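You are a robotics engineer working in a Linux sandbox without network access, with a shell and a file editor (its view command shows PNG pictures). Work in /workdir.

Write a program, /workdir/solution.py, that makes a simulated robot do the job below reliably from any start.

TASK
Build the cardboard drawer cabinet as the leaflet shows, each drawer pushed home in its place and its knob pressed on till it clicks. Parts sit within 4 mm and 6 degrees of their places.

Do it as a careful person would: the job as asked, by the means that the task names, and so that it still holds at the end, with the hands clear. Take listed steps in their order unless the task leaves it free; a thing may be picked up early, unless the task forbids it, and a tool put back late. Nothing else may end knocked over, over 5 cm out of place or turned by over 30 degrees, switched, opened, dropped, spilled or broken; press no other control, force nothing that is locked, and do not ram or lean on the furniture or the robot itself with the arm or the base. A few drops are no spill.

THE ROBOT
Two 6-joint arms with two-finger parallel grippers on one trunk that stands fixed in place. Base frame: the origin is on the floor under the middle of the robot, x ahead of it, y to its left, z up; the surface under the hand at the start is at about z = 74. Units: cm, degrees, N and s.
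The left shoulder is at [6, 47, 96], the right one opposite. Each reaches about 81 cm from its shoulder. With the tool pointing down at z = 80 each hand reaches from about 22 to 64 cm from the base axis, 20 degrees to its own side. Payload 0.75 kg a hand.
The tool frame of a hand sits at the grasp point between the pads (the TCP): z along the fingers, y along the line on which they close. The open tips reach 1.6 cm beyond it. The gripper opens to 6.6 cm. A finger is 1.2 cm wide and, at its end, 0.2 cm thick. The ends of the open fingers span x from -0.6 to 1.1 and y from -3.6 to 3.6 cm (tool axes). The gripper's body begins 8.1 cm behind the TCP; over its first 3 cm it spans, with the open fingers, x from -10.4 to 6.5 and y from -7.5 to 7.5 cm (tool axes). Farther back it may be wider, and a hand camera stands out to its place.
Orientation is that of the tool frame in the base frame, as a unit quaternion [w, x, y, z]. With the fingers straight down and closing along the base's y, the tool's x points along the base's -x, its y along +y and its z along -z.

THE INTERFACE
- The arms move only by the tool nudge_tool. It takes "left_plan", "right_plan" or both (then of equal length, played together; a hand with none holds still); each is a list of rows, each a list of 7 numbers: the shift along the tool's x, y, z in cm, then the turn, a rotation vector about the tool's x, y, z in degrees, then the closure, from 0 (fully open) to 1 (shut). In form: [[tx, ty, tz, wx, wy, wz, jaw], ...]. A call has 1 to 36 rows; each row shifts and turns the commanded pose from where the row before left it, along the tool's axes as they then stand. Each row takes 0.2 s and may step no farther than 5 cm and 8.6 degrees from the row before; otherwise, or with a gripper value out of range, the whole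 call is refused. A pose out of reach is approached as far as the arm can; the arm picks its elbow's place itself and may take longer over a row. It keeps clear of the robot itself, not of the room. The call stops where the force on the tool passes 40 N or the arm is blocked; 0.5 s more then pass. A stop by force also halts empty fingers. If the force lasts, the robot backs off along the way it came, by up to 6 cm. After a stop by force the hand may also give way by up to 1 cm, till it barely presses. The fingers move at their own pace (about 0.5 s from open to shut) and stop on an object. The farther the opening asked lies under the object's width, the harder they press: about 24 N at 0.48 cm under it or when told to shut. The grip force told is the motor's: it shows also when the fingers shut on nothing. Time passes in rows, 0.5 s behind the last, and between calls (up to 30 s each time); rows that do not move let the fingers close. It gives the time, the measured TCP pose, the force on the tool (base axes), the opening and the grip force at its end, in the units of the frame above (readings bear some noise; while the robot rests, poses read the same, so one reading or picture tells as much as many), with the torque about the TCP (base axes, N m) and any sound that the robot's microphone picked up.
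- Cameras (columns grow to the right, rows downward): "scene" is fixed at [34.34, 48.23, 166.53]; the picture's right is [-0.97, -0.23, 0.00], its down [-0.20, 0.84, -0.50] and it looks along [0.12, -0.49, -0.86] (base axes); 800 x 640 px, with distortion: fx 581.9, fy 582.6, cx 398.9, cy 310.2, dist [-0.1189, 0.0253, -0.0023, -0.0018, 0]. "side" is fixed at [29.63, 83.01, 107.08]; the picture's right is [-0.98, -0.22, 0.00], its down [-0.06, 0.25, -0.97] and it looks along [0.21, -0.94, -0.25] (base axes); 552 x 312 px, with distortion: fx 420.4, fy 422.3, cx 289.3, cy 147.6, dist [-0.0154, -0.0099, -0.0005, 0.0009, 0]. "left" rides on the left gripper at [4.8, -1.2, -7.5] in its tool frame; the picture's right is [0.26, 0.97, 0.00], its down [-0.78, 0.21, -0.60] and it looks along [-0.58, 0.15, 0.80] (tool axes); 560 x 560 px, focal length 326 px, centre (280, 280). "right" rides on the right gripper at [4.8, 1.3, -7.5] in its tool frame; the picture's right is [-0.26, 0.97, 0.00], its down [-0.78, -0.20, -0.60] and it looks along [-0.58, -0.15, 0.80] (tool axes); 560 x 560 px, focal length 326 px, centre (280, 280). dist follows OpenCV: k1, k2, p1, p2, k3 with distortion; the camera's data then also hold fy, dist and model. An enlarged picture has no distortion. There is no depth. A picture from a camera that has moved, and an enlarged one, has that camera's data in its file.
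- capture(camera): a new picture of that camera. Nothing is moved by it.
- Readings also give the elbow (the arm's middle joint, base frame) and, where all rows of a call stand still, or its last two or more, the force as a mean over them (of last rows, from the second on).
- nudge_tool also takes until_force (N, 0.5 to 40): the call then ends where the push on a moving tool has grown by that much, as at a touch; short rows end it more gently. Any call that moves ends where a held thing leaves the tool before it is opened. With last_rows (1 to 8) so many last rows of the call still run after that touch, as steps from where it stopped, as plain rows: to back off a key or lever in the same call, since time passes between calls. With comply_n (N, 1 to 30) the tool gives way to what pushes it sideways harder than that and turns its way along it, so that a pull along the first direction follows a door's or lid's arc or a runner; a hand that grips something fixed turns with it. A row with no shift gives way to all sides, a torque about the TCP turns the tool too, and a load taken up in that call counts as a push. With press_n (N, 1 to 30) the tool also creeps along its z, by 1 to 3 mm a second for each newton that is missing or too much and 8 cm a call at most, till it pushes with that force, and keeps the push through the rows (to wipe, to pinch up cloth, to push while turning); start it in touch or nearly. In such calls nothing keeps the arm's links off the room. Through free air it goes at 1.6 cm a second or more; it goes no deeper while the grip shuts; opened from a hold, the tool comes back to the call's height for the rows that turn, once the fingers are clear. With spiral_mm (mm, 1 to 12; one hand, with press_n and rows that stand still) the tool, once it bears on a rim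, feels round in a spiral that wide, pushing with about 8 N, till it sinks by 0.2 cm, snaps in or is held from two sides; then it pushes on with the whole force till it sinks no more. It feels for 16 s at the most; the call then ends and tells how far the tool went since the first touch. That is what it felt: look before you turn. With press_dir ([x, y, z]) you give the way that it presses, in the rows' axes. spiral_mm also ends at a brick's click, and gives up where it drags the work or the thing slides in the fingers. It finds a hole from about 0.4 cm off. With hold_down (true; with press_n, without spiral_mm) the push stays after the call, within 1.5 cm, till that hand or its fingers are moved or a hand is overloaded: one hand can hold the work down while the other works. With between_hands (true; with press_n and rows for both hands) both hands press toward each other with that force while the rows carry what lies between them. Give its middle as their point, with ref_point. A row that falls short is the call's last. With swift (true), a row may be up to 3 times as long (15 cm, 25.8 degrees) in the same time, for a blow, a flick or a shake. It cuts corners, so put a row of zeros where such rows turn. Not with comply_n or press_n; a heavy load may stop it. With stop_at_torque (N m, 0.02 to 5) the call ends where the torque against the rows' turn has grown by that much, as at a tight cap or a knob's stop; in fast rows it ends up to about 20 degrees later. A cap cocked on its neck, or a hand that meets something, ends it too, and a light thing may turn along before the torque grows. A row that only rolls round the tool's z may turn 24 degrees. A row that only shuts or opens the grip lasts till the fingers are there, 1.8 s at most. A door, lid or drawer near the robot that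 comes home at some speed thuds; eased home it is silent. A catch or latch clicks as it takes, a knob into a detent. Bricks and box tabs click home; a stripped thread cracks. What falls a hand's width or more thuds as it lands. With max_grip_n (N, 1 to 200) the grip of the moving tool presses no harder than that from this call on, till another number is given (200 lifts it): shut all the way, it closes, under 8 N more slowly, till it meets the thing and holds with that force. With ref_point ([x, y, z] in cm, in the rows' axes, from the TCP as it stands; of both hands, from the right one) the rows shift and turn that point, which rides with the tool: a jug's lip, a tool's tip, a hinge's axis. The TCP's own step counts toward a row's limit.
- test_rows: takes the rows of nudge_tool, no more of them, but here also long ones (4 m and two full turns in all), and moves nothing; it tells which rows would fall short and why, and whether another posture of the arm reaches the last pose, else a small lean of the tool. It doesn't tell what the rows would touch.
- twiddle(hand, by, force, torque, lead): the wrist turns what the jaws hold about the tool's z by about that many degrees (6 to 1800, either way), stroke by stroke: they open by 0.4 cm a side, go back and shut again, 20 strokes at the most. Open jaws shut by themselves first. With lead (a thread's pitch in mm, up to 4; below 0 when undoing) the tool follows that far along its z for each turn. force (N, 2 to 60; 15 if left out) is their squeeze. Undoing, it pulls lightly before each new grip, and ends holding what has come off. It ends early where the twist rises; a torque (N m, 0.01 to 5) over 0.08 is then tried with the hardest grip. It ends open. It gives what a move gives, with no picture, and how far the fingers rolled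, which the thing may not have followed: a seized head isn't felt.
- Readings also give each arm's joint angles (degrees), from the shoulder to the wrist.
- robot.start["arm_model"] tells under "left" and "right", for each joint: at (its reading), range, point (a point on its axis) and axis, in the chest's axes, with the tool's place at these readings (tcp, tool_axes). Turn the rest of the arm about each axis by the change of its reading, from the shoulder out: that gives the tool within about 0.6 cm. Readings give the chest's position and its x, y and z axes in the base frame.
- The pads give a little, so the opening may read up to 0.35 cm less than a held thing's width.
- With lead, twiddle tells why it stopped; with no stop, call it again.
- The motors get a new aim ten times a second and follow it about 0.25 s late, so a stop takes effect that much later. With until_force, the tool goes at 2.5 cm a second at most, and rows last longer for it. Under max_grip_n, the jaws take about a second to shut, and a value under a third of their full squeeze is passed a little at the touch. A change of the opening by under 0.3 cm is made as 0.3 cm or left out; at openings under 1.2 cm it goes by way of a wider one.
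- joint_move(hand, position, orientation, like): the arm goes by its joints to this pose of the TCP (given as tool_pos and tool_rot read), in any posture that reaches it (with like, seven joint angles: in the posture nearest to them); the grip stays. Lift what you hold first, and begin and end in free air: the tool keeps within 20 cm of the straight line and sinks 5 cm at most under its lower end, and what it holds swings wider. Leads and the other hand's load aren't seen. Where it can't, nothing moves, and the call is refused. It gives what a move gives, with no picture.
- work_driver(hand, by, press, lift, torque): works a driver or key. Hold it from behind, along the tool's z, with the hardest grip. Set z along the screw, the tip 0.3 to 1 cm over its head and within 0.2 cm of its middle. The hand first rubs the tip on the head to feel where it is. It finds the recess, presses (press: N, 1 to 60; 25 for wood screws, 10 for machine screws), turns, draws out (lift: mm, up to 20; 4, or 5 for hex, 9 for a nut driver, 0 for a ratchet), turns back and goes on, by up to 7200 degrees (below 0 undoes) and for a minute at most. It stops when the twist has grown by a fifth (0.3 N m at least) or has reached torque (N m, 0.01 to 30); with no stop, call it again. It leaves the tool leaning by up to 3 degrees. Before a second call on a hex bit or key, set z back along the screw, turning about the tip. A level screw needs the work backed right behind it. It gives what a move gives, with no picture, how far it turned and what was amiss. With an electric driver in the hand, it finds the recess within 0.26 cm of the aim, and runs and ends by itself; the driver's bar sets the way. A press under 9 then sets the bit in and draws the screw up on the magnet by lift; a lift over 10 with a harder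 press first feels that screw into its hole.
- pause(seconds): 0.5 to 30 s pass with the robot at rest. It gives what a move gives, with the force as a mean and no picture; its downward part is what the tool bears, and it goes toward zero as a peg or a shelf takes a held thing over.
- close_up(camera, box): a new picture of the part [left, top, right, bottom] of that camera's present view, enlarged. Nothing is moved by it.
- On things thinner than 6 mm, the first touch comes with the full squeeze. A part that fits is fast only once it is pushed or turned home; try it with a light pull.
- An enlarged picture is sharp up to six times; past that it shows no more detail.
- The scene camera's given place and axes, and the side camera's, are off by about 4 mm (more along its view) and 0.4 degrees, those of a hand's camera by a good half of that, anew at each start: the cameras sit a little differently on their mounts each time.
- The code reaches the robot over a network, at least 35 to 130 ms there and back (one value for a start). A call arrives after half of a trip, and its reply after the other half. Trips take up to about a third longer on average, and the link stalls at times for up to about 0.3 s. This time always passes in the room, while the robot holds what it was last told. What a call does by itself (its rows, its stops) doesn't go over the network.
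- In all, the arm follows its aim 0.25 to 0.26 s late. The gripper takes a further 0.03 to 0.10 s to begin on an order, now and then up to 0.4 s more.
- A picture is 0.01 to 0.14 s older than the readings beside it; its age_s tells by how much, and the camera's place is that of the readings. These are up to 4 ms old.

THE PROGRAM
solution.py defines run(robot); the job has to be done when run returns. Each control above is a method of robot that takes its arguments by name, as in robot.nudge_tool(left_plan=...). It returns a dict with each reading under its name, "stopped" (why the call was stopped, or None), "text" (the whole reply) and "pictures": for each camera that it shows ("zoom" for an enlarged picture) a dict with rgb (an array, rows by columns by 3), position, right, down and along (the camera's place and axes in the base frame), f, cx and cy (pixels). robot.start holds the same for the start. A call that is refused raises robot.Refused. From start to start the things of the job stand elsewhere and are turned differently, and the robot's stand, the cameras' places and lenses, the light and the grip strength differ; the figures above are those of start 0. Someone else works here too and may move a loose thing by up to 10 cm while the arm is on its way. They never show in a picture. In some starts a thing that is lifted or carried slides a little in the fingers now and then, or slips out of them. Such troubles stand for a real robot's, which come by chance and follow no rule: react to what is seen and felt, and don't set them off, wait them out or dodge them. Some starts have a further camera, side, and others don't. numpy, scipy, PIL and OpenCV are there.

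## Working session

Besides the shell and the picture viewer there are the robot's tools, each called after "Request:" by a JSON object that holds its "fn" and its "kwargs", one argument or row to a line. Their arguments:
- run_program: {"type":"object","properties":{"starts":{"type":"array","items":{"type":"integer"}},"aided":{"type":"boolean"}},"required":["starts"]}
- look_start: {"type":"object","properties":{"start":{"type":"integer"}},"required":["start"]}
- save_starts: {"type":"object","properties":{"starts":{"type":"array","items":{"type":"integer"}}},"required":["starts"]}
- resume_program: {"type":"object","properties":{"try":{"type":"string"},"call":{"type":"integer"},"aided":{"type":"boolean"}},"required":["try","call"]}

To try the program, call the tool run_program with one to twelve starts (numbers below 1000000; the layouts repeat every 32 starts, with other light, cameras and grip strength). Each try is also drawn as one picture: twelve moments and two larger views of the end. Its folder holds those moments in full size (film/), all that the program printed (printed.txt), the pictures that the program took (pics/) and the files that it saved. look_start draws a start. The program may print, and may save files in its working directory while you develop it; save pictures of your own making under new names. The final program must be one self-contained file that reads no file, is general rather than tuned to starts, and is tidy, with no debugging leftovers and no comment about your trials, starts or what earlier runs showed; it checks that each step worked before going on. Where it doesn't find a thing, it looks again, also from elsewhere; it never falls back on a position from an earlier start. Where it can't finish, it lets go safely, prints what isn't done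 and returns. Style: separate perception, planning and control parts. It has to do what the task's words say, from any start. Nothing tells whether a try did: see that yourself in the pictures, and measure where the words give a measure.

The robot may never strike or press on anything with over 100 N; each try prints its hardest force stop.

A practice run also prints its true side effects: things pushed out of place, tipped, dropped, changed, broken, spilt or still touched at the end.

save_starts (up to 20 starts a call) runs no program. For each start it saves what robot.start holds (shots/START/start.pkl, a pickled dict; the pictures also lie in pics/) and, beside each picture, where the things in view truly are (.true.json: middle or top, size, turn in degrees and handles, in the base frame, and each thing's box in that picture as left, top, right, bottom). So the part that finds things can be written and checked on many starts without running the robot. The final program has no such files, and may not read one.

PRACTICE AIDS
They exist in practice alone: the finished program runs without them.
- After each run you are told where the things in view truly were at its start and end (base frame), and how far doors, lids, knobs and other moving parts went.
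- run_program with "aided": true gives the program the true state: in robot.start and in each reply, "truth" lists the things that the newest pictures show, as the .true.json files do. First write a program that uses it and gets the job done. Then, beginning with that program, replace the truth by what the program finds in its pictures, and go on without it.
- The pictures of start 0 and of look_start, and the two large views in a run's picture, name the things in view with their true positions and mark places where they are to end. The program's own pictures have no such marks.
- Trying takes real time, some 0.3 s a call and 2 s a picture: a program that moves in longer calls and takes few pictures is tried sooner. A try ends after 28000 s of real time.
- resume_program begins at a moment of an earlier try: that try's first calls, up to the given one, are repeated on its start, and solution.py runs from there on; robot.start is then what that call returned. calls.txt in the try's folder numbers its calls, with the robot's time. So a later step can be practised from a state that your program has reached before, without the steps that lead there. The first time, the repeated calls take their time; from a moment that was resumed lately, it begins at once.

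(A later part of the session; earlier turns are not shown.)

```bash
cd /workdir; cat src/a_geometry.py src/b_parts.py
```

```text
import functools
import heapq
import itertools
import math
from dataclasses import dataclass, field, replace

import cv2
import numpy as np
from scipy import ndimage
from scipy.sparse import csgraph
from scipy.spatial import cKDTree
from scipy.spatial.transform import Rotation

# =============================================================================
# Geometry: poses are 4 x 4 matrices, lengths are in cm
# =============================================================================

X, Y, Z = np.eye(3)
DEG = math.pi / 180


def unit(v):
    v = np.asarray(v, float)
    return v / np.maximum(np.linalg.norm(v, axis=-1, keepdims=True), 1e-12)


def pose(position=(0, 0, 0), rotation=None):
    T = np.eye(4)
    T[:3, 3] = position
    if rotation is not None:
        T[:3, :3] = rotation
    return T


def shift(x=0.0, y=0.0, z=0.0):
    return pose((x, y, z))


def rotation(vector):
    return cv2.Rodrigues(np.asarray(vector, float))[0]


def rotation_vector(R):
    return Rotation.from_matrix(R[..., :3, :3]).as_rotvec()


def turn(axis, degrees):
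    return pose(rotation=rotation(np.asarray(axis, float) * degrees * DEG))


def inverse(T):
    out = np.zeros_like(T)
    out[..., :3, :3] = np.swapaxes(T[..., :3, :3], -1, -2)
    out[..., :3, 3] = -np.einsum("...ji,...j->...i", T[..., :3, :3], T[..., :3, 3])
    out[..., 3, 3] = 1
    return out


def apply(T, points):
    return np.asarray(points, float) @ T[:3, :3].T + T[:3, 3]


def moved(T, step):
    """T after a small step (shift, rotation vector) along its own axes."""
    return T @ pose(step[:3], rotation(step[3:]))


def step_between(A, B):
    """The step along A's axes that leads to B."""
    D = inverse(A) @ B
    return np.concatenate([D[..., :3, 3], rotation_vector(D)], axis=-1)


def gap_between(A, B):
    """Distance (cm) and angle (degrees) between two poses."""
    step = step_between(A, B)
    return np.linalg.norm(step[:3]), np.linalg.norm(step[3:]) / DEG


def blend(A, B, share):
    return moved(A, share * step_between(A, B))


def lifted(T, vector):
    """T shifted along the world's axes."""
    return pose(vector) @ T


def heading(vector):
    return math.degrees(math.atan2(vector[1], vector[0]))


def direction(degrees):
    return np.array([math.cos(degrees * DEG), math.sin(degrees * DEG), 0.0])


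def flat_pose(x, y, z, yaw):
    return shift(x, y, z) @ turn(Z, yaw)


def frame(position, z_axis, y_axis):
    z_axis = unit(z_axis)
    x_axis = unit(np.cross(y_axis, z_axis))
    return pose(position, np.column_stack([x_axis, np.cross(z_axis, x_axis), z_axis]))


def cross_matrix(v):
    return np.array([[0, -v[2], v[1]], [v[2], 0, -v[0]], [-v[1], v[0], 0.0]])


def step_map(T):
    """Maps a step along the axes of A to the same motion as a step of A @ T."""
    Rt = T[:3, :3].T
    return np.block([[Rt, -Rt @ cross_matrix(T[:3, 3])], [np.zeros((3, 3)), Rt]])


def tone(rgb):
    """Brightness and two colour ratios, as logarithms."""
    rgb = np.asarray(rgb, np.float32)
    r, g, b = np.moveaxis(np.log(rgb + 16), -1, 0)
    return np.stack([np.log(rgb.mean(-1) + 12), 1.3 * (r - g), (r + g) / 2 - b], axis=-1)


def shaded(paints, shade):
    """The tones of paints in so much shade (a logarithm); shade also makes them warmer."""
    shade = np.asarray(shade, np.float32)[..., None]
    return tone(paints * np.exp(-shade)) + np.clip(shade / 0.8, 0, 1) * np.float32([0, 0.08, 0.135])


@dataclass
class Solid:
    """A convex piece with a paint for each face. Of a round one only the outline shows as an edge."""

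    vertices: np.ndarray
    faces: list
    paints: list
    round: bool = False

    def placed(self, T):
        return Solid(apply(T, self.vertices), self.faces, self.paints, self.round)


def loft(rings, paint, round=False, cap=None):
    """A solid through rings of points; cap is another paint for the last ring's face."""
    n, m = len(rings[0]), len(rings)
    faces = [list(range(n)), list(range((m - 1) * n, m * n))]
    for k, i in itertools.product(range(m - 1), range(n)):
        j = (i + 1) % n
        faces.append([k * n + i, k * n + j, (k + 1) * n + j, (k + 1) * n + i])
    return Solid(np.concatenate(rings).astype(float), faces, [paint, cap or paint] + [paint] * (len(faces) - 2), round)


def prism(outline, axis, span, paint, cap=None):
    """The outline (in the two other axes, in their order) drawn out along an axis."""
    return loft([np.insert(np.array(outline, float), axis, w, axis=1) for w in span], paint, cap=cap)


def box(xs, ys, zs, paint, top=None):
    return prism([(xs[0], ys[0]), (xs[1], ys[0]), (xs[1], ys[1]), (xs[0], ys[1])], 2, zs, paint, top)


def lathe(profile, paint, sides=20):
    """A body of revolution about z from (radius, height) pairs."""
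    a = np.arange(sides) * 2 * math.pi / sides
    swell = 2 / (1 + math.cos(math.pi / sides))
    rings = [np.column_stack([swell * r * np.cos(a), swell * r * np.sin(a), np.full(sides, h)]) for r, h in profile]
    return loft(rings, paint, round=True)


class Shape:
    """A rigid thing made of convex pieces, with its face planes and edges."""

    def __init__(self, solids):
        self.solids = solids
        planes, first, paints, ends, sides, creases = [], [], [], [], [], []
        for solid in solids:
            first.append(len(planes))
            paints += solid.paints
            V, middle, owner = solid.vertices, solid.vertices.mean(0), {}
            for face in solid.faces:
                P = V[face]
                normal = unit(np.cross(P, np.roll(P, -1, 0)).sum(0))
                normal *= np.sign(normal @ (P[0] - middle))
                planes.append([*normal, -normal @ P.mean(0)])
                for i, j in zip(face, face[1:] + face[:1]):
                    other = owner.pop((min(i, j), max(i, j)), None)
                    if other is None:
                        owner[min(i, j), max(i, j)] = normal
                    else:
                        ends.append([V[i], V[j]])
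                        sides.append([normal, other])
                        creases.append(not solid.round or normal @ other < 0.4)
        self.planes, self.first, self.paints = np.array(planes), np.array(first), np.array(paints, np.float32)
        self.ends, self.sides, self.creases = np.array(ends), np.array(sides), np.array(creases)
        self.vertices = np.concatenate([s.vertices for s in solids])
        self.low, self.high = self.vertices.min(0), self.vertices.max(0)
        self.middle = (self.low + self.high) / 2
        self.radius = np.linalg.norm(self.vertices - self.middle, axis=1).max()
        self.planes32 = self.planes.astype(np.float32)

    def cast(self, origin, rays, shrink=0.0):
        """For rays origin + t * ray: the t of the first hit (inf for none) and the plane hit."""
        reach = np.full(len(rays), np.inf)
        plane = np.zeros(len(rays), int)
        to_middle = self.middle - origin
        along = rays @ to_middle / np.einsum("ij,ij->i", rays, rays)
        near = np.flatnonzero(np.linalg.norm(rays * along[:, None] - to_middle, axis=1) < self.radius + abs(shrink))
        if len(near) == 0:
            return reach, plane
        height = (self.planes[:, :3] @ origin + self.planes[:, 3] + shrink).astype(np.float32)
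        rate = self.planes32[:, :3] @ rays[near].T.astype(np.float32)
        rate[np.abs(rate) < 1e-7] = 1e-7
        t = -height[:, None] / rate
        entry, leave = np.where(rate < 0, t, -np.inf), np.where(rate > 0, t, np.inf)
        t_in, t_out = np.maximum.reduceat(entry, self.first), np.minimum.reduceat(leave, self.first)
        best = np.where((t_in < t_out) & (t_out > 0), t_in, np.inf).min(0)
        reach[near], plane[near] = best, np.argmax(entry == best, axis=0)
        return reach, plane

    def clearance(self, points):
        """A lower bound of each point's distance from the shape; below 0 inside it."""
        height = self.planes32[:, :3] @ points.T.astype(np.float32) + self.planes32[:, 3:]
        return np.maximum.reduceat(height, self.first).min(0)
from a_geometry import *  # dev

# =============================================================================
# The kit and the robot's hands: shapes, grasps and the leaflet's steps
# The cabinet's axes: x to the right as seen from its front, y to its back, z up.
# =============================================================================

WOOD, CARD, DRAWER_CARD = (208, 184, 146), (146, 114, 76), (192, 165, 124)
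WHITE, ORANGE, TEAL, DARK = (213, 214, 216), (190, 140, 98), (90, 126, 113), (38, 38, 40)
FRONTS = {"blue": (46, 93, 187), "green": (57, 139, 75), "red": (182, 53, 48), "yellow": (232, 191, 44), "white": WHITE}

TABLE_TOP, TRAY_TOP = 74.0, 74.6
FULL_OPENING, FINGERTIP = 6.6, np.array([0.3, 0.0, 1.57])
LOWER_FLOOR, UPPER_FLOOR, WALL_HEIGHT = 2.0, 8.2, 5.6
LOWER_WALLS, UPPER_WALLS = (-9.6, 0.0, 9.6), (-9.6, -3.2, 3.2, 9.6)
RAIL_SPAN, BACK_LINE, DECK_SHIFT, PEG_LENGTH, RACK_PITCH = (-4.535, 3.63), 4.48, -0.74, 0.72, 3.9
HALF_TURNS = [np.eye(4), turn(X, 180), turn(Y, 180), turn(Z, 180)]


def finger_tips(opening):
    """The tapered ends of both fingers."""
    solids = []
    for s in (-1, 1):
        y = opening / 2 + 0.05
        tip = [(-0.17, s * y, 1.57), (0.82, s * y, 1.57), (0.82, s * (y + 0.08), 1.57), (-0.17, s * (y + 0.08), 1.57)]
        root = [(-2.05, s * (y + 0.5), -3.86), (1.9, s * (y + 0.5), -3.86), (2.03, s * (y + 2.08), -3.86), (-2.05, s * (y + 2.08), -3.86)]
        solids.append(loft([tip, root], DARK))
    return solids


@functools.lru_cache(maxsize=200)
def hand_shape(opening):
    """A hand without its own small camera."""
    roots = [box((-2.6, 2.9), (s * (opening / 2 + 0.45), s * (opening / 2 + 2.7)), (-8.1, -3.8), DARK) for s in (-1, 1)]
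    body = [box((-2.8, 2.8), (-7.5, 7.5), (-11, -8.1), DARK), box((-3, 3), (-3, 3), (-23, -11), DARK), box((-10.8, -3), (-2.4, 2.4), (-14.5, -9), DARK)]
    return Shape(finger_tips(opening) + roots + body)


CAMERA_SHAPE = Shape([box((2.8, 6.6), (-2.5, 2.5), (-9.8, -6.9), DARK)])
LINK_SHAPE = Shape([box((-3.4, 3.4), (-3.4, 3.4), (-3, 33), DARK)])


@functools.lru_cache(maxsize=200)
def hand_balls(side, opening):
    """Balls (x, y, z, radius) that enclose a hand; those far from the tips carry a safety margin."""
    balls = []
    for z in (1.45, 1.1, 0.7, 0.2, -0.4, -1.1, -1.9, -2.8, -3.8, -5.0, -6.3, -7.5):
        back = min(1.57 - z, 6.2)
        inner, radius = opening / 2 + 0.06 * back, 0.11 + 0.155 * back
        low, high = -0.4 - 0.34 * back + radius, 0.9 + 0.2 * back + 0.9 * (z < -4) - radius
        balls += [(x, s * (inner + radius), z, radius) for x in np.linspace(low, high, 4 if z > 0 else 3) for s in (-1, 1)]
    body = [(x, y, -9.55, 1.75) for x in (-1.3, 1.3) for y in np.linspace(-6.1, 6.1, 6)]
    body += [(0, 0, -13, 3.0), (0, 0, -16.5, 3.4), (0, 0, -20, 4.0), (-5, 0, -13, 1.8)]
    body += [(x, y, z, 1.8) for x, z in ((-7.1, -11.9), (-9.2, -11.0)) for y in (-1, 1)]
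    across = 1.25 if side == "right" else -1.25
    body += [(5.3, across, -8.2, 1.3), (3.6, across, -9, 1.0)]
    return np.vstack([balls, np.array(body) + [0, 0, 0, 0.6]])


@dataclass(eq=False)
class Grasp:
    """The tool's pose in a part's axes, the width between the fingers, their opening before, and how poor a choice it is."""

    pose: np.ndarray
    width: float
    opening: float
    cost: float
    squeeze: float = 200.0


def pinches(tip, closing, approach, tilts, width, cost=0.0, gap=0.9, rise=0.0, squeeze=200.0):
    """Grasps with the fingertips at a point and the hand swung about the closing line; rise lifts tilted tips off a floor."""
    grasps = []
    for tilt, way in itertools.product(tilts, (1, -1)):
        point = np.array(tip) - approach * rise * abs(math.sin(tilt * DEG))
        T = frame(point, rotation(closing * tilt * DEG) @ approach, way * closing) @ pose(-FINGERTIP)
        grasps.append(Grasp(T, width, min(width + 2 * gap, FULL_OPENING), cost + (tilt / 60) ** 2, squeeze))
    return grasps


class Model:
    """A thing to look for: its shape, the sides that can point up when it rests, and the moves after which it looks much the same."""

    def __init__(self, name, solids, ups, lookalikes=()):
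        self.name, self.shape = name, Shape(solids)
        self.rests = [self.resting(unit(up)) for up in ups]
        self.lookalikes = [pose(self.shape.middle) @ move @ pose(-self.shape.middle) for move in lookalikes]
        points = np.concatenate([np.linspace(a, b, 2 + int(np.linalg.norm(b - a))) for a, b in self.shape.ends])
        self.points = points[np.unique(np.round(points / 0.9), axis=0, return_index=True)[1]]

    def resting(self, up):
        """The pose in which it rests over the origin of a level top."""
        T = inverse(frame(self.shape.middle, up, Y if abs(up[1]) < 0.8 else np.cross(up, X)))
        return shift(z=-apply(T, self.shape.vertices)[:, 2].min()) @ T


class Kind(Model):
    """A sort of part, with its grasps, the turns that leave it the same, and the side that tells it from its look-alikes."""

    def __init__(self, name, solids, grasps, ups, lookalikes=(), telling=Z, symmetries=(np.eye(4),)):
        super().__init__(name, solids, ups, lookalikes)
        self.telling, self.symmetries = telling, list(symmetries)
        self.grasps = [replace(g, pose=S @ g.pose) for g in grasps if self.leaves_room(g) for S in self.symmetries]
        distinct = np.unique([np.round(g.pose, 2).ravel() + 0.0 for g in self.grasps], axis=0, return_index=True)[1]
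        self.grasps = [self.grasps[i] for i in sorted(distinct)]
        self.grasp_poses = np.array([g.pose for g in self.grasps])
        self.grasp_costs = np.array([g.cost for g in self.grasps])
        twins = [np.abs((inverse(S) @ self.grasp_poses)[:, None] - self.grasp_poses).sum((2, 3)).argmin(1) for S in self.symmetries]
        self.twins = {grasp: [(S, self.grasps[twin[i]]) for S, twin in zip(self.symmetries, twins)] for i, grasp in enumerate(self.grasps)}

    def leaves_room(self, grasp):
        balls = hand_balls("right", grasp.opening)
        return np.all(self.shape.clearance(apply(grasp.pose, balls[:, :3])) > balls[:, 3] - 0.05)


def rail(inner, outward, base, height, axis, span):
    """A strip beside a slot, chamfered toward it; a height below 0 hangs down."""
    top, outer = base + height, inner + 0.41 * outward
    outline = [(inner, base), (outer, base), (outer, top), (outer - 0.17 * outward, top), (inner, top - math.copysign(0.38, height))]
    return prism(outline, axis, span, WOOD)


def slots(middles, base, height, axis=1, span=RAIL_SPAN):
    return [rail(middle + 0.335 * s, s, base, height, axis, span) for middle in middles for s in (-1, 1)]


def wall_slots(middles, floor):
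    return slots(middles, floor, 1.1) + [rail(-5.045, -1, floor, 0.84, 0, (x - 0.3, x + 0.3)) for x in middles]


def plinth_kind():
    solids = [box((-10.6, 10.6), (-5.655, 5.655), (0.3, LOWER_FLOOR), WOOD), *wall_slots(LOWER_WALLS, LOWER_FLOOR)]
    solids.append(rail(BACK_LINE + 0.335, 1, LOWER_FLOOR, 1.41, 0, (-10, 10)))
    for s in (-1, 1):
        solids.append(rail(BACK_LINE - 0.335, -1, LOWER_FLOOR, 1.41, 0, (1.3 * s, 8.28 * s)))
        solids.append(rail(10 * s, s, LOWER_FLOOR, 1.1, 1, (BACK_LINE - 0.3, BACK_LINE + 0.3)))
    return Kind("plinth", solids, pinches((0, 0.1, LOWER_FLOOR + 0.08), X, -Z, range(-40, 41, 10), 1.49, rise=0.7), [Z], [turn(Z, 180)])


def panel_kind(name, length, height, places):
    """A wall or the back: x across its thickness, y along it."""
    grasps = []
    for y in places:
        grasps += pinches((0, y, height / 2 - 1.9), X, -Z, range(-60, 61, 15), 0.6, 0.25 * y)
    grasps += pinches((0, length / 2 - 2.2, 0), X, -Y, (-30, 0, 30), 0.6, 1.0)
    if height < FULL_OPENING - 0.6:
        grasps += [g for y in (0, 2.4) for g in pinches((-0.18, y, 0), Z, -X, (-15, 0, 15), height, 2 + 0.3 * y, rise=0.5, squeeze=9)]
    solids = [box((-0.3, 0.3), (-length / 2, length / 2), (-height / 2, height / 2), CARD)]
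    return Kind(name, solids, grasps, [Z, X], symmetries=HALF_TURNS)


def deck_kind():
    solids = [box((-10.5, 10.5), (DECK_SHIFT - 4.8, DECK_SHIFT + 4.8), (0, 0.6), CARD), *wall_slots(UPPER_WALLS, 0.6), *slots(LOWER_WALLS, 0, -0.7)]
    grasps = []
    for x in UPPER_WALLS:
        grasps += pinches((x, DECK_SHIFT, 0.68), X, -Z, range(-45, 46, 15), 1.49, 0.5 * abs(x) - 1.6, rise=0.7)
    for x in LOWER_WALLS:
        grasps += pinches((x, DECK_SHIFT, -0.08), X, Z, (-20, 0, 20), 1.49, 1 + 0.3 * abs(x), rise=0.7)
    for s in (-1, 1):
        grasps += [g for x in (-6.4, 6.4) for g in pinches((x, DECK_SHIFT + 2.8 * s, 0.3), Z, -s * Y, (-30, 0, 30), 0.6, 2.0)]
    return Kind("deck", solids, grasps, [Z, -Z], [turn(Z, 180)])


def roof_kind():
    solids = [box((-10.6, 10.6), (-5.66, 5.66), (0, 0.6), CARD, top=WHITE), box((-4.14, 4.14), (-0.67, 0.67), (1.6, 2.65), ORANGE)]
    solids += [box((2.53 * s, 3.46 * s), (-0.53, 0.53), (0.6, 1.6), ORANGE) for s in (-1, 1)]
    solids += slots(UPPER_WALLS, 0, -0.7) + slots([BACK_LINE], 0, -0.7, 0, (-10, 10))
    grasps = pinches((0, 0, 1.45), Y, -Z, range(-60, 61, 10), 1.34)
    for s in (-1, 1):
        grasps += pinches((3.2 * s, -0.5, -0.08), X, Z, (-20, 0, 20), 1.49, 2.0, rise=0.7)
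        grasps += pinches((6.4 * s, -3.6, 0.3), Z, Y, (-30, 0, 30), 0.6, 2.5)
    return Kind("roof", solids, grasps, [Z, (0, 0.35, -1), (0, -0.35, -1)], [turn(Z, 180)], -Z)


def drawer_kind(colour, width):
    """A drawer's origin is at the foot of its peg."""
    half, body = width / 2, width / 2 - 0.47
    rear = [(body, 8.1), (body - 0.3, 8.4), (0.3 - body, 8.4), (-body, 8.1)]
    solids = [box((-half, half), (0, 0.34), (-2.58, 2.58), FRONTS[colour]), prism([(-body, 0.34), (body, 0.34), *rear], 2, (-2.6, -2.35), DRAWER_CARD)]
    solids += [box((s * body, s * (body - 0.25)), (0.34, 8.1), (-2.35, 1.8), DRAWER_CARD) for s in (-1, 1)]
    solids += [prism(rear, 2, (-2.6, 1.8), DRAWER_CARD), lathe([(0.24, 0), (0.24, 0.58), (0.16, PEG_LENGTH)], ORANGE, 10).placed(turn(X, 90))]
    grasps = pinches((0, -0.08, 0), X, Y, range(-40, 41, 10), 0.48, 1.0, gap=0.7, rise=0.6)
    grasps += pinches((0, 1.3, 0), Z, Y, range(-45, 46, 15), 5.16, 0.5)
    grasps += [g for x in (0, -0.3 * width, 0.3 * width) for g in pinches((x, 0.17, 0.9), Y, -Z, (-30, 0, 30), 0.34, 2.0, gap=0.7)]
    grasps += pinches((0, 8.25, 0.2), Y, -Z, (-30, 0, 30), 0.3, 2.0, gap=0.7)
    for s in (-1, 1):
        grasps += pinches((s * (body - 0.125), 4.2, 0.2), X, -Z, range(-45, 46, 15), 0.25, 1.5, gap=0.7)
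        grasps += pinches((s * (body - 1.6), 4.2, -0.4), Z, -s * X, range(-45, 46, 15), 4.4, 1.5)
    if width < FULL_OPENING - 0.6:
        for tilt in range(-50, 51, 10):
            grasps += pinches((0, 0.17, 0) + rotation(X * tilt * DEG) @ Y, X, Y, [tilt], width)
        for tip, approach in (((0, 4.2, -0.6), Z), ((0, 4.2, -0.2), -Z), ((0, 6.2, -0.4), -Y)):
            grasps += pinches(tip, X, approach, range(-45, 46, 15), 2 * body, 0.5)
    lookalikes = [turn(Y, angle) for angle in ((90, 180, 270) if width < FULL_OPENING else (180,))]
    return Kind(colour + " drawer", solids, grasps, [-Y, Z, (0, -0.1, -1), (1, -0.06, 0), (-1, -0.06, 0)], lookalikes)


def knob_kind():
    """A knob's origin is at the mouth of its hole."""
    solids = [lathe([(0.61, 0), (0.61, 0.93)], ORANGE, 16), lathe([(0.86, 0.93), (0.86, 1.65), (0.78, 1.82), (0.61, 1.9)], ORANGE, 16)]
    grasps = []
    for tilt in range(0, 136, 15):
        approach = rotation(X * tilt * DEG) @ -Z
        grasps += pinches(1.3 * Z + 0.55 * approach, X, approach, [0], 1.72, (tilt / 60) ** 2, gap=0.7)
    for tilt in (90, 135, 180):
        approach = rotation(X * tilt * DEG) @ -Z
        grasps += pinches(0.3 * Z + 0.4 * approach, X, approach, [0], 1.22, 2.0, gap=0.7)
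    return Kind("knob", solids, grasps, [Z, -Z, Y], [turn(X, 180)], X, [turn(Z, a) for a in range(0, 360, 30)])


PLINTH, DECK, ROOF, KNOB = plinth_kind(), deck_kind(), roof_kind(), knob_kind()
WALL, BACK = panel_kind("wall", 9.0, WALL_HEIGHT, (0, 1.7, 3.3)), panel_kind("back", 19.8, 11.8, (0, 2.5, 5))
DRAWERS = {colour: drawer_kind(colour, 8.7 if colour in ("blue", "green") else 5.5) for colour in FRONTS}
RACKED = [(WALL, shift(RACK_PITCH * n, 0, WALL_HEIGHT / 2)) for n in range(-3, 4)] + [(BACK, shift(0, 10, 5.9) @ turn(Z, 90))]
RACK = Model("rack", [solid.placed(T) for kind, T in RACKED for solid in kind.shape.solids], [Z], [shift(RACK_PITCH), shift(-RACK_PITCH)])


@dataclass(eq=False)
class Place:
    """Where a part belongs on the plinth. Each entry is a way in, as shifts from that pose:
    where it begins, where to look, the last point in free air, and where the hand lets go."""

    name: str
    kind: Kind
    pose: np.ndarray
    entries: list


def leaflet():
    """The places in the order of the leaflet's steps."""
    def walls(level, xs, floor):
        entry = [(0, -2.5, 7.0), (0, -0.6, 2.8), (0, -0.08, 1.6), (0, -0.08, 0)]
        return [Place(f"{level} wall {n + 1}", WALL, shift(x, -0.42, floor + WALL_HEIGHT / 2), [entry]) for n, x in enumerate(xs)]

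    places = [Place("back", BACK, shift(0, BACK_LINE, LOWER_FLOOR + 5.9) @ turn(Z, 90), [[(0, 0, 5.5), (0, 0, 3.0), (0, 0, 1.8), (0, 0, 0)]])]
    places += walls("lower", LOWER_WALLS, LOWER_FLOOR)
    places.append(Place("deck", DECK, shift(z=UPPER_FLOOR - 0.6), [[(0, -3.0, 5.0), (0, -0.7, 2.3), (0, -0.03, 1.1), (0, -0.03, 0)]]))
    places += walls("upper", UPPER_WALLS, UPPER_FLOOR)
    places.append(Place("roof", ROOF, shift(z=UPPER_FLOOR + WALL_HEIGHT), [[(0, 0, 4.5), (0, 0, 2.3), (0, 0, 1.1), (0, 0, 0)]]))
    cells = {"blue": (-4.8, LOWER_FLOOR), "green": (4.8, LOWER_FLOOR), "red": (-6.4, UPPER_FLOOR), "yellow": (0, UPPER_FLOOR), "white": (6.4, UPPER_FLOOR)}
    fronts = {colour: shift(x, RAIL_SPAN[0] - 0.34, floor + 2.6) for colour, (x, floor) in cells.items()}
    entries = [[(0, -11.5, 2.5), (0, -10.4, 0.55), (0, -9.5, 0.5), (0, -short, 0.15 + 0.04 * short)] for short in (0, 1.4, 2.6, 4.0)]
    places += [Place(colour + " drawer", DRAWERS[colour], T, entries) for colour, T in fronts.items()]
    entry = [(0, -5.0, 1.0), (0, -2.2, 0), (0, -PEG_LENGTH - 0.35, 0), (0, 0, 0)]
    return places + [Place(colour + " knob", KNOB, T @ turn(X, 90), [entry]) for colour, T in fronts.items()]


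LEAFLET = leaflet()
PUSHES = pinches((0, 0, 0), X, Y, range(-60, 61, 10), 2.4, gap=0, rise=0.55)
HOLDS = [g for x in (-6.5, 0, 6.5) for closing in (X, Y) for g in pinches((x, -3.2, 0.6), closing, -Z, range(-40, 41, 10), 0.0, 0.1 * abs(x), gap=0, rise=0.5)]
```

```bash
cd /workdir; cat src/f_kinematics.py src/c_edges.py src/d_belief.py
```

```text
from b_parts import *  # dev

# =============================================================================
# The arms' kinematics
# Joint angles (radians) count alike for both arms: waist, shoulder, elbow,
# forearm roll, wrist pitch, wrist roll.
# =============================================================================

UPPER_ARM, UPPER_BEND, FOREARM, HAND_LENGTH = 30.594, 11.31 * DEG, 30.0, 19.95
JOINT_LOW = np.array([-120, -95, 24, -168, -100, -170]) * DEG
JOINT_HIGH = np.array([120, 68, 170, 168, 110, 170]) * DEG
TOOL_IN_WRIST = np.array([[0, 0, 1], [0, 1, 0], [-1, 0, 0.0]])


def about(axis, angles):
    """Rotation matrices about the x (0), y (1) or z (2) axis."""
    c, s = np.cos(angles), np.sin(angles)
    i, j = (axis + 1) % 3, (axis + 2) % 3
    R = np.zeros((*np.shape(angles), 3, 3))
    R[..., axis, axis], R[..., i, i], R[..., j, j], R[..., i, j], R[..., j, i] = 1, c, c, -s, s
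    return R


class Kinematics:
    def __init__(self, side, start):
        self.shoulder = np.array(start["chest position"]) + start["arm_model"][side]["point"][1]
        self.signs = np.array([-1, 1, 1, -1, 1, -1]) if side == "left" else np.ones(6)

    def from_reading(self, angles):
        return np.delete(angles, 2) * self.signs * DEG

    def chain(self, q):
        """The tool's pose, and a point on each joint's axis with that axis."""
        q = np.asarray(q, float)
        waist = about(2, q[..., 0])
        lean = q[..., 1] + UPPER_BEND
        elbow = self.shoulder + UPPER_ARM * (waist[..., 0] * np.sin(lean)[..., None] + Z * np.cos(lean)[..., None])
        fore = waist @ about(1, q[..., 1] + q[..., 2] - math.pi / 2)
        wrist = elbow + FOREARM * fore[..., 0]
        rolled = fore @ about(0, q[..., 3])
        pitched = rolled @ about(1, q[..., 4])
        T = np.zeros((*q.shape[:-1], 4, 4))
        T[..., :3, :3], T[..., :3, 3], T[..., 3, 3] = pitched @ about(0, q[..., 5]) @ TOOL_IN_WRIST, wrist + HAND_LENGTH * pitched[..., 0], 1
        base = np.broadcast_to(self.shoulder, elbow.shape)
        points = np.stack([base, base, elbow, wrist, wrist, wrist], axis=-2)
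        axes = np.stack([waist[..., 2], waist[..., 1], waist[..., 1], fore[..., 0], rolled[..., 1], pitched[..., 0]], axis=-2)
        return T, points, axes

    def tool(self, q):
        return self.chain(q)[0]

    def jacobian(self, q):
        """How each joint steps the tool along the tool's own axes."""
        T, points, axes = self.chain(q)
        return np.vstack([(np.cross(axes, T[:3, 3] - points) @ T[:3, :3]).T, (axes @ T[:3, :3]).T])

    def solve(self, T, flipped=False):
        """Joint angles for tool poses, with the wrist bent down or (flipped) up; nan out of reach."""
        wrist = T[..., :3, 3] - HAND_LENGTH * T[..., :3, 2] - self.shoulder
        out, span = np.hypot(wrist[..., 0], wrist[..., 1]), np.linalg.norm(wrist, axis=-1)
        with np.errstate(invalid="ignore"):
            bend = np.arccos((span**2 - UPPER_ARM**2 - FOREARM**2) / (2 * UPPER_ARM * FOREARM))
        lean = np.arctan2(out, wrist[..., 2]) - np.arctan2(FOREARM * np.sin(bend), UPPER_ARM + FOREARM * np.cos(bend))
        waist = np.arctan2(wrist[..., 1], wrist[..., 0])
        fore = about(2, waist) @ about(1, lean + bend - math.pi / 2)
        W = np.swapaxes(fore, -1, -2) @ T[..., :3, :3] @ TOOL_IN_WRIST.T
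        s = np.where(flipped, -1.0, 1.0)
        roll, spin = np.arctan2(s * W[..., 1, 0], -s * W[..., 2, 0]), np.arctan2(s * W[..., 0, 1], s * W[..., 0, 2])
        return np.stack([waist, lean - UPPER_BEND, bend + UPPER_BEND, roll, s * np.arccos(W[..., 0, 0].clip(-1, 1)), spin], axis=-1)

    def nearest(self, T, like):
        """The solution for one pose that lies nearest to the given angles."""
        both = np.array([self.solve(T), self.solve(T, True)])
        both = like + (both - like + math.pi) % (2 * math.pi) - math.pi
        return both[np.argmin(np.nan_to_num(np.abs(both - like).sum(1), nan=99))]

    def refine(self, q, T, elbow):
        """The angles near the coarsely read q that agree best with the read tool pose and elbow."""
        tool, points, axes = self.chain(q)
        swing = np.cross(axes, points[2] - points).T * [1, 1, 0, 0, 0, 0]
        weights = np.array([1, 1, 1, 30, 30, 30, 0, 0, 0] if elbow is None else [1, 1, 1, 8, 8, 8, 0.2, 0.2, 0.2])
        J = np.vstack([self.jacobian(q), swing]) * weights[:, None]
        miss = np.concatenate([step_between(tool, T), np.zeros(3) if elbow is None else elbow - points[2]]) * weights
        return q + np.linalg.solve(J.T @ J + (1 if elbow is None else 16) * np.eye(6), J.T @ miss)

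    def bodies(self, q, opening):
        """The shapes of the arm, each with its pose; the hand comes first."""
        T, points, axes = self.chain(q)
        links = [(LINK_SHAPE, frame(a, b - a, axes[1])) for a, b in (points[1:3], points[2:4])]
        return [(hand_shape(round(opening, 1)), T), *links, (CAMERA_SHAPE, T)]
from f_kinematics import *  # dev

# =============================================================================
# Perception, part 1: fitting a known shape to the edges in a picture
# =============================================================================


def white_balance(rgb, usual):
    """Gains that give the lit table its own colour; the usual ones if too little of it shows."""
    rgb = rgb[::4, ::4].reshape(-1, 3).astype(np.float32)
    tones = tone(rgb * usual)
    table = rgb[(tones[:, 1] < -0.18) & (tones[:, 1] > -0.68) & (np.abs(tones[:, 2] + 0.05) < 0.25) & (rgb[:, 1] > 85)]
    if len(table) < 0.015 * len(rgb):
        return usual
    return np.float32(TEAL) / np.median(table[table[:, 1] >= np.median(table[:, 1])], axis=0)


class View:
    """A picture without distortion. Beside the given pose of the camera it keeps the believed one, and the arms' shapes."""

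    def __init__(self, picture, camera, gains=(1, 1, 1)):
        self.camera = camera
        u, _, vt = np.linalg.svd(np.column_stack([picture["right"], picture["down"], picture["along"]]))
        self.given = pose(picture["position"], u @ vt)
        self.pose, self.arms = self.given, []
        self.f, self.centre = float(picture["f"]), np.array([picture["cx"], picture["cy"]]) - 0.5
        self.rgb = np.ascontiguousarray(picture["rgb"])
        self.size = np.array(self.rgb.shape[1::-1])
        self.distortion = np.zeros(5) if picture.get("dist") is None else np.array(picture["dist"], float)
        if self.distortion.any():
            K = np.array([[self.f, 0, self.centre[0]], [0, self.f, self.centre[1]], [0, 0, 1]])
            lens = K.copy()
            lens[1, 1] = picture.get("fy", self.f)
            maps = cv2.initUndistortRectifyMap(lens, self.distortion, None, K, tuple(self.size), cv2.CV_32FC1)
            self.rgb = cv2.remap(self.rgb, *maps, cv2.INTER_CUBIC, borderMode=cv2.BORDER_REPLICATE)
        self.gains, self.levels = white_balance(self.rgb, np.float32(gains)), []

    def level(self, n):
        """The picture's tones at 1 / 2**n of its size."""
        if not self.levels:
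            self.levels.append(tone(cv2.GaussianBlur(self.rgb * self.gains, (0, 0), 0.8)))
        while len(self.levels) <= n:
            self.levels.append(cv2.pyrDown(self.levels[-1]))
        return self.levels[n]

    def project(self, points):
        """Pixels of points that are given in the camera's axes."""
        return self.f * points[..., :2] / np.maximum(points[..., 2:], 0.1) + self.centre

    def project_distorted(self, points):
        """The same in the picture as the camera gives it."""
        xy = points[..., :2] / np.maximum(points[..., 2:], 0.1)
        r2 = np.minimum((xy**2).sum(-1, keepdims=True), 1.0)
        return self.f * xy * (1 + self.distortion[0] * r2 + self.distortion[1] * r2**2) + self.centre

    def rays(self, pixels):
        xy = (np.asarray(pixels, float) - self.centre) / self.f
        return np.concatenate([xy, np.ones_like(xy[..., :1])], axis=-1)

    def inside(self, pixels, margin=2):
        return np.all((pixels >= margin) & (pixels <= self.size - 1 - margin), axis=-1)


def hidden(points, blockers, shrink=0.02):
    """Which points (camera axes) lie behind one of the (shape, pose in the camera) pairs."""
    covered = np.zeros(len(points), bool)
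    for shape, T in blockers:
        back = inverse(T)
        covered |= shape.cast(back[:3, 3], points @ back[:3, :3].T, shrink)[0] < 1
    return covered


@dataclass
class Outline:
    """Points on the visible edges of a shape, and how a step of the shape moves them across."""

    points: np.ndarray
    pixels: np.ndarray
    normals: np.ndarray
    slopes: np.ndarray
    spacing: float


def showing_edges(shape, eye):
    facing = np.einsum("esk,ek->es", shape.sides, eye - shape.ends[:, 0]) > 0
    return np.flatnonzero(np.where(shape.creases, facing.any(1), facing[:, 0] != facing[:, 1]))


def outline_of(view, shape, T, blockers=(), count=500, spacing=4.0):
    edges = showing_edges(shape, inverse(T)[:3, 3])
    ends = apply(T, shape.ends[edges])
    ahead = (ends[..., 2] > 0.5).any(1)
    edges, ends = edges[ahead], ends[ahead]
    lengths = np.minimum(np.linalg.norm(np.diff(view.project(ends), axis=1)[:, 0], axis=1), 3 * view.size.max())
    spacing = max(spacing, lengths.sum() / (4 * count))
    n = np.floor(lengths / spacing + 0.6).astype(int)
    edge = np.repeat(edges, n)
    share = (np.arange(n.sum()) - np.repeat(np.cumsum(n) - n, n) + 0.5) / np.repeat(n, n)
    run = shape.ends[edge, 1] - shape.ends[edge, 0]
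    points = shape.ends[edge, 0] + share[:, None] * run
    seen = apply(T, points)
    keep = np.flatnonzero((seen[:, 2] > 1) & view.inside(view.project(seen), 4))
    keep = keep[~hidden(seen[keep], [(shape, T), *blockers])]
    if len(keep) > count:
        keep, spacing = keep[np.linspace(0, len(keep) - 1, count).astype(int)], spacing * len(keep) / count
    points, seen, run = points[keep], seen[keep], run[keep] @ T[:3, :3].T
    tangents = unit(run[:, :2] - seen[:, :2] * (run[:, 2] / seen[:, 2])[:, None])
    normals = np.column_stack([-tangents[:, 1], tangents[:, 0]])
    push = np.column_stack([normals, -(normals * seen[:, :2]).sum(1) / seen[:, 2]]) * (view.f / seen[:, 2:])
    push = push @ T[:3, :3]
    return Outline(points, view.project(seen), normals, np.hstack([push, np.cross(points, push)]), spacing)


def render(view, pixels, scene):
    """Paint (nan where nothing is known), normal in the base frame and depth of the nearest thing at each pixel."""
    rays = view.rays(pixels.reshape(-1, 2))
    nearest, paints = np.full(len(rays), np.inf), np.full((len(rays), 3), np.nan, np.float32)
    normals = np.zeros((len(rays), 3))
    for shape, T in scene:
        back = inverse(T)
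        reach, plane = shape.cast(back[:3, 3], rays @ back[:3, :3].T)
        front = np.flatnonzero((reach < nearest) & (reach > 0))
        nearest[front], paints[front] = reach[front], shape.paints[plane[front]]
        normals[front] = shape.planes[plane[front], :3] @ (view.pose @ T)[:3, :3].T
    size = pixels.shape[:-1]
    return paints.reshape(*size, 3), normals.reshape(*size, 3), np.minimum(nearest, 1e4).reshape(size)


@dataclass
class Peaks:
    """For each outline point the edges found across it (offset in pixels, strength from 0 to 1), and its worth."""

    offsets: np.ndarray
    strengths: np.ndarray
    worth: np.ndarray


def edge_peaks(view, outline, scene, level, reach, keep):
    """Looks across each outline point for edges with the tones that the scene would have on both sides."""
    taps = np.array([-2.2, -1.1, -0.25, 0.25, 1.1, 2.2])
    paints, facing, depth = render(view, outline.pixels[:, None] + 2**level * taps[:, None] * outline.normals[:, None], scene)
    wanted = shaded(paints, 0.75 * (1 - np.maximum(facing[..., 2], -0.4)))
    jumps = np.nan_to_num(np.linalg.norm(np.diff(wanted, axis=1), axis=2), nan=0.4)
    jumps += 0.15 * np.linalg.norm(np.diff(facing, axis=1), axis=2) + 0.12 * (np.abs(np.diff(depth, axis=1)) > 0.3 + 0.01 * 2**level * depth[:, 1:])
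    jumps *= [0.4, 1, 1, 1, 0.4]
    bias = jumps @ (taps[1:] + taps[:-1]) / 2 / (jumps.sum(1) + 1e-6)
    worth = np.minimum(jumps.sum(1) / 0.45, 1) * np.minimum(2.5 * jumps[:, 2] / (jumps.sum(1) + 1e-6), 1)
    low, high = (wanted[:, 0] + wanted[:, 1]) / 2, (wanted[:, 4] + wanted[:, 5]) / 2

    across = np.arange(-reach - 2, reach + 3, dtype=np.float32)
    normals = outline.normals.astype(np.float32)
    line = (outline.pixels / 2**level + bias[:, None] * normals).astype(np.float32)[:, None] + across[:, None] * normals[:, None]
    along = normals[:, None, ::-1] * np.float32([1, -1])
    image = view.level(level)
    rows = [cv2.remap(image, line + np.float32(d) * along, None, cv2.INTER_LINEAR, borderMode=cv2.BORDER_REPLICATE) for d in (-3, -1.5, 0, 1.5, 3)]
    profile = sum(rows) / len(rows)
    slope = np.linalg.norm(profile[:, 2:] - profile[:, :-2], axis=2) / 2
    sideways = np.linalg.norm(rows[3] + rows[4] - rows[0] - rows[1], axis=2)[:, 2:-2] / 9
    before, here, after = slope[:, :-2], slope[:, 1:-1], slope[:, 2:]
    clean = np.maximum(here - 0.7 * sideways, 0) ** 2
    strength = np.where((here > before) & (here >= after), clean / (clean + 0.02**2), 0)
    offset = across[2:-2] + 0.5 * (before - after) / np.minimum(before - 2 * here + after, -1e-9)

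    seen_low, seen_high = profile[:, :-4], profile[:, 4:]
    change, due = seen_high - seen_low, np.nan_to_num(high - low)[:, None]
    known = np.isfinite(high - low)[:, :1]
    due_colour = np.linalg.norm(due[..., 1:], axis=2)
    wrong = known * (np.linalg.norm(change[..., 1:] - 0.8 * due[..., 1:], axis=2) / (0.12 + 0.3 * due_colour + 0.12 * np.abs(change[..., 0]))) ** 2
    wrong += 8 * np.minimum(due[..., 0] ** 2, 0.3) * (change[..., 0] * due[..., 0] < 0) / (1 + 4 * due_colour)
    for seen, side in ((seen_low, low), (seen_high, high)):
        miss = np.nan_to_num(np.linalg.norm(seen[..., 1:] - side[:, None, 1:], axis=2))
        wrong += (np.maximum(miss - 0.2 - 0.3 * np.nan_to_num(np.linalg.norm(side[:, None, 1:], axis=2)), 0) / 0.2) ** 2
    strength *= 0.06 + 0.94 * np.exp(-0.5 * wrong)
    best = np.argsort(-strength, axis=1)[:, :keep]
    return Peaks(np.take_along_axis(offset, best, 1).clip(-reach - 1, reach + 1), np.take_along_axis(strength, best, 1), worth)


@dataclass
class Fit:
    """A shape's pose in the camera's axes, with what the edges alone tell about it.
    The support is the share of its outline that lies on edges; the merit is the length that does, less some that doesn't."""

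    pose: np.ndarray
    information: np.ndarray
    pull: np.ndarray
    support: float
    count: int
    merit: float = 0.0

    def evidence(self, T, noise):
        """Information and pull on a step from T, allowing for so much further noise."""
        soften = np.linalg.inv(np.eye(6) + self.information @ noise)
        return soften @ self.information, soften @ (self.pull + self.information @ step_between(T, self.pose))


def climb(slopes, peaks, steps, mean, stiffness, widths, weight):
    """Improves several guesses of the step at once, over ever narrower edges."""
    for width in widths:
        miss = peaks.offsets[None] - (steps @ slopes.T)[:, :, None]
        likely = peaks.strengths[None] * np.exp(-0.5 * (miss / width) ** 2)
        total = likely.sum(2)
        trust = weight * peaks.worth / (total + 0.15) / width**2
        information = np.einsum("gn,ni,nj->gij", total * trust, slopes, slopes, optimize=True)
        pull = ((likely * miss).sum(2) * trust) @ slopes
        change = np.linalg.solve(information + stiffness, (pull + (mean - steps) @ stiffness)[..., None])[..., 0]
        steps = steps + change
    off = steps - mean
    merit = weight * np.log1p(likely.max(2) / 0.15) @ peaks.worth - 0.5 * np.einsum("gi,ij,gj->g", off, stiffness, off)
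    return steps, merit, information, pull - np.einsum("gij,gj->gi", information, change), likely.max(2)


def best_guesses(slopes, peaks, reach, mean, covariance, rng, count):
    """Draws steps from the prior and returns distinct ones that put most of the outline on edges."""
    pick = np.linspace(0, len(slopes) - 1, min(len(slopes), 160)).astype(int)
    slopes, offsets, strengths = slopes[pick], peaks.offsets[pick], peaks.strengths[pick]
    grid = np.arange(-reach - 6, reach + 7)
    table = (strengths[:, :, None] * np.exp(-0.5 * ((offsets[:, :, None] - grid) / 1.8) ** 2)).max(1)
    table = (np.log1p(table / 0.3) * peaks.worth[pick, None]).astype(np.float32)
    table -= 0.5 * ndimage.uniform_filter1d(table, 15, axis=1)
    root = np.linalg.cholesky(covariance + 1e-12 * np.eye(6))
    white = rng.normal(size=(2500, 6)) * rng.uniform(0.3, 1.6, (2500, 1))
    white[0] = 0
    for spread in (0.3, 0.12, None):
        moves = ((mean + white @ root.T) @ slopes.T).astype(np.float32)
        cells = np.clip(np.rint(moves - grid[0]), 0, len(grid) - 1).astype(int)
        merit = table[np.arange(len(slopes)), cells].mean(1) - 0.003 * (white**2).sum(1)
        chosen = []
        for i in np.argsort(-merit)[:300]:
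            if not chosen or np.sqrt(((moves[chosen] - moves[i]) ** 2).mean(1)).min() > 1.2:
                chosen.append(i)
                if len(chosen) == (20 if spread else count):
                    break
        white = white[chosen]
        if spread:
            white = np.concatenate([white, np.repeat(white, 50, 0) + spread * rng.normal(size=(50 * len(white), 6))])
    return mean + white @ root.T


def fit_shape(view, shape, prior, covariance, blockers=(), search=True):
    """The pose near the prior (camera axes; covariance along the shape's axes) at which shape and picture agree best."""
    rng = np.random.default_rng(1)
    stiffness = np.linalg.inv(covariance + 1e-10 * np.eye(6))
    T, doubt, level = prior, covariance, None
    for _ in range(7):
        outline = outline_of(view, shape, T, blockers, spacing=3.0)
        n = len(outline.points)
        if n < 12:
            return Fit(prior, np.zeros((6, 6)), np.zeros(6), 0.0, n)
        spread = 3 * np.sqrt(np.percentile(np.einsum("ni,ij,nj->n", outline.slopes, doubt, outline.slopes), 80))
        first, last = level is None, level == 0
        extent = np.ptp(outline.pixels, axis=0).max()
        coarsest = int(np.clip(np.log2(max(extent, 1) / 45), 0, 3))
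        level = int(np.clip(np.ceil(np.log2(max(spread, 1) / 24)), 0, coarsest)) if first else max(level - 1, 0)
        reach = int(np.clip(spread / 2**level, 4, 60))
        peaks = edge_peaks(view, outline, [(shape, T), *blockers], level, reach, min(3 + reach // 4, 12))
        slopes, mean = outline.slopes / 2**level, step_between(T, prior)
        weight = min(1.0, 60 / n)
        if search and not last and reach > 4:
            steps = best_guesses(slopes, peaks, reach, mean * first, doubt, rng, 8)
        else:
            steps = np.zeros((1, 6))
        widths = (1.0, 0.8, 0.7, 0.7) if last else (2.0, 1.6, 1.3, 1.0, 1.0, 0.8, 0.8)
        steps, merit, information, pull, hits = climb(slopes, peaks, steps, mean, stiffness, widths, weight)
        k = np.argmax(merit)
        T = moved(T, steps[k])
        if last:
            break
        doubt = np.linalg.inv(stiffness + information[k] * 2.0 / (weight * n * 3))
    merit = (hits[k] - 0.4) @ peaks.worth * outline.spacing * apply(T, shape.middle)[2] / view.f
    return Fit(T, information[k], pull[k], float(hits[k] @ peaks.worth / (peaks.worth.sum() + 1)), int(peaks.worth.sum()), merit)
from c_edges import *  # dev

# =============================================================================
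# Perception, part 2: one Kalman filter for the robot's errors and all poses
# =============================================================================


def spread(shifts, degrees):
    """A covariance of steps from standard deviations in cm and degrees (one number or three each)."""
    return np.diag(np.concatenate([np.broadcast_to(shifts, 3), np.broadcast_to(degrees, 3) * DEG]) ** 2)


def carried(covariance, T):
    """A covariance of steps along the axes of A, as one along the axes of A @ T."""
    return step_map(T) @ covariance @ step_map(T).T


class Belief:
    """The joint covariance of small corrections to all members; each member has six."""

    def __init__(self):
        self.members, self.covariance = [], np.zeros((0, 0))

    def enrol(self, member):
        self.members.append(member)
        self.covariance = np.pad(self.covariance, (0, 6))
        return slice(len(self.covariance) - 6, len(self.covariance))

    def restart(self, columns, covariance):
        self.fade(columns, 0.0, covariance)

    def fade(self, columns, kept, added):
        self.covariance[columns] *= kept
        self.covariance[:, columns] *= kept
        self.covariance[columns, columns] += added

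    def relative(self, observer, target):
        """The target's pose in the observer's axes, and how the corrections step it."""
        (A, slopes_a), (B, slopes_b) = observer.locate(), target.locate()
        T = inverse(A) @ B
        return T, slopes_b - step_map(T) @ slopes_a

    def doubt(self, slopes):
        return slopes @ self.covariance @ slopes.T

    def fuse(self, slopes, information, pull):
        """Takes in evidence on a step (its information and its pull at zero); surprising evidence counts less."""
        doubt = self.doubt(slopes)
        surprise = pull @ np.linalg.pinv(information + information @ doubt @ information, 1e-9, hermitian=True) @ pull
        weight = min(1.0, 16 / max(surprise, 1e-9)) ** 2
        gain = self.covariance @ slopes.T @ np.linalg.inv(np.eye(6) + weight * information @ doubt) * weight
        self.covariance -= gain @ information @ slopes @ self.covariance
        self.covariance = (self.covariance + self.covariance.T) / 2
        for member, step in zip(self.members, (gain @ pull).reshape(-1, 6)):
            member.correct(step)
        return surprise


class Node:
    """Something with an uncertain pose in the axes of its parent (None for the base frame)."""

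    def __init__(self, belief, parent, local, covariance):
        self.belief, self.columns = belief, belief.enrol(self)
        self.reset(parent, local, covariance)

    def reset(self, parent, local, covariance):
        self.parent, self.local = parent, local
        self.belief.restart(self.columns, covariance)

    def loosen(self, covariance):
        self.belief.fade(self.columns, 1.0, covariance)

    def correct(self, step):
        self.local = moved(self.local, step)

    def locate(self):
        slopes = np.zeros((6, len(self.belief.covariance)))
        slopes[:, self.columns] = np.eye(6)
        if self.parent is None:
            return self.local, slopes
        T, above = self.parent.locate()
        return T @ self.local, slopes + step_map(self.local) @ above

    @property
    def pose(self):
        return self.local if self.parent is None else self.parent.pose @ self.local


class Linkage:
    """Where an arm's joints put its tool, given that each of them reads wrong by an unknown angle."""

    def __init__(self, belief, arm):
        self.belief, self.arm, self.columns = belief, arm, belief.enrol(self)
        self.offsets = np.zeros(6)
        belief.restart(self.columns, np.diag(np.array([0.9, 0.6, 0.6, 1.8, 1.0, 3.5]) ** 2) * DEG**2)

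    def correct(self, step):
        self.offsets = self.offsets + step

    def locate(self):
        slopes = np.zeros((6, len(self.belief.covariance)))
        slopes[:, self.columns] = self.arm.kinematics.jacobian(self.arm.q + self.offsets)
        return self.pose, slopes

    @property
    def pose(self):
        return self.arm.kinematics.tool(self.arm.q + self.offsets)


class Hand(Node):
    """The true tool frame. Beyond the joints' offsets it wanders a little as the arm moves."""

    WANDER = spread(0.07, 0.2)

    def __init__(self, belief, arm):
        super().__init__(belief, Linkage(belief, arm), np.eye(4), self.WANDER)
        self.arm, self.side, self.last = arm, arm.side, arm.q
        self.load, self.grasp = None, None

    def catch_up(self):
        travel, self.last = np.abs(self.arm.q - self.last).sum(), self.arm.q
        kept = math.exp(-travel / (90 * DEG))
        self.local = blend(np.eye(4), self.local, kept)
        self.belief.fade(self.columns, kept, (1 - kept**2) * self.WANDER)
        self.belief.fade(self.parent.columns, 1.0, np.eye(6) * min(travel, 2.0) * (0.015 * DEG) ** 2)

    @property
    def angles(self):
        return self.arm.q + self.parent.offsets

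    def reading_for(self, T, like):
        """What the joints have to read for the true tool to be at T."""
        return self.arm.kinematics.nearest(T @ inverse(self.local), like + self.parent.offsets) - self.parent.offsets

    def bodies(self):
        return self.arm.kinematics.bodies(self.angles, self.arm.opening)


class Thing(Node):
    """A part of the kit. It lies loose (no parent), is held (a hand) or is built in (the plinth)."""

    def __init__(self, belief, kind, T, covariance):
        super().__init__(belief, None, T, covariance)
        self.kind, self.shape, self.place = kind, kind.shape, None
        self.certain, self.turned_in = True, None

    def shift_by(self, move, added):
        """Takes the thing to lie at a pose that is given in its own axes."""
        self.reset(self.parent, self.local @ move, carried(self.belief.covariance[self.columns, self.columns], move) + added)

    def detach(self, parent, covariance):
        """Leaves the thing where it is, but from now on with another parent."""
        self.reset(parent, self.pose if parent is None else inverse(parent.pose) @ self.pose, covariance)

    @property
    def middle(self):
        return apply(self.pose, self.shape.middle)

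    @property
    def loose(self):
        return self.parent is None


def resting_doubt(kind, T, sideways, yaw, height=0.05, tilt=0.3):
    """The covariance for a part that rests at T."""
    level = pose(apply(T, kind.shape.middle))
    return carried(spread((sideways, sideways, height), (tilt, tilt, yaw)), inverse(level) @ T)


class World:
    """All that is believed: hands, cameras, parts and the table."""

    def __init__(self, arms, start):
        self.belief = Belief()
        self.hands = {side: Hand(self.belief, arm) for side, arm in arms.items()}
        self.cameras, self.mounts, self.lenses = {}, {}, {}
        for name, picture in start["pictures"].items():
            view = self.lenses[name] = View(picture, name)
            if name in self.hands:
                self.mounts[name] = inverse(arms[name].read) @ view.given
                self.cameras[name] = Node(self.belief, self.hands[name], self.mounts[name], spread((0.17, 0.17, 0.25), 0.3))
            else:
                self.cameras[name] = Node(self.belief, None, view.given, spread((0.45, 0.45, 0.9), 0.45))
        self.things, self.plinth, self.table = [], None, None

    def add(self, kind, T, covariance):
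        self.things.append(Thing(self.belief, kind, T, covariance))
        if kind is PLINTH:
            self.plinth = self.things[-1]
        return self.things[-1]

    def built(self):
        return [thing for thing in self.things if thing.place is not None]

    def rebuild(self):
        """Makes the plinth's shape that of the cabinet as far as it stands."""
        self.plinth.shape = Shape(PLINTH.shape.solids + [solid.placed(thing.local) for thing in self.built() for solid in thing.shape.solids])

    def obstacles(self, without=()):
        """Each part's own shape and pose."""
        return [(thing.kind.shape, thing.pose) for thing in self.things if thing not in without]
```

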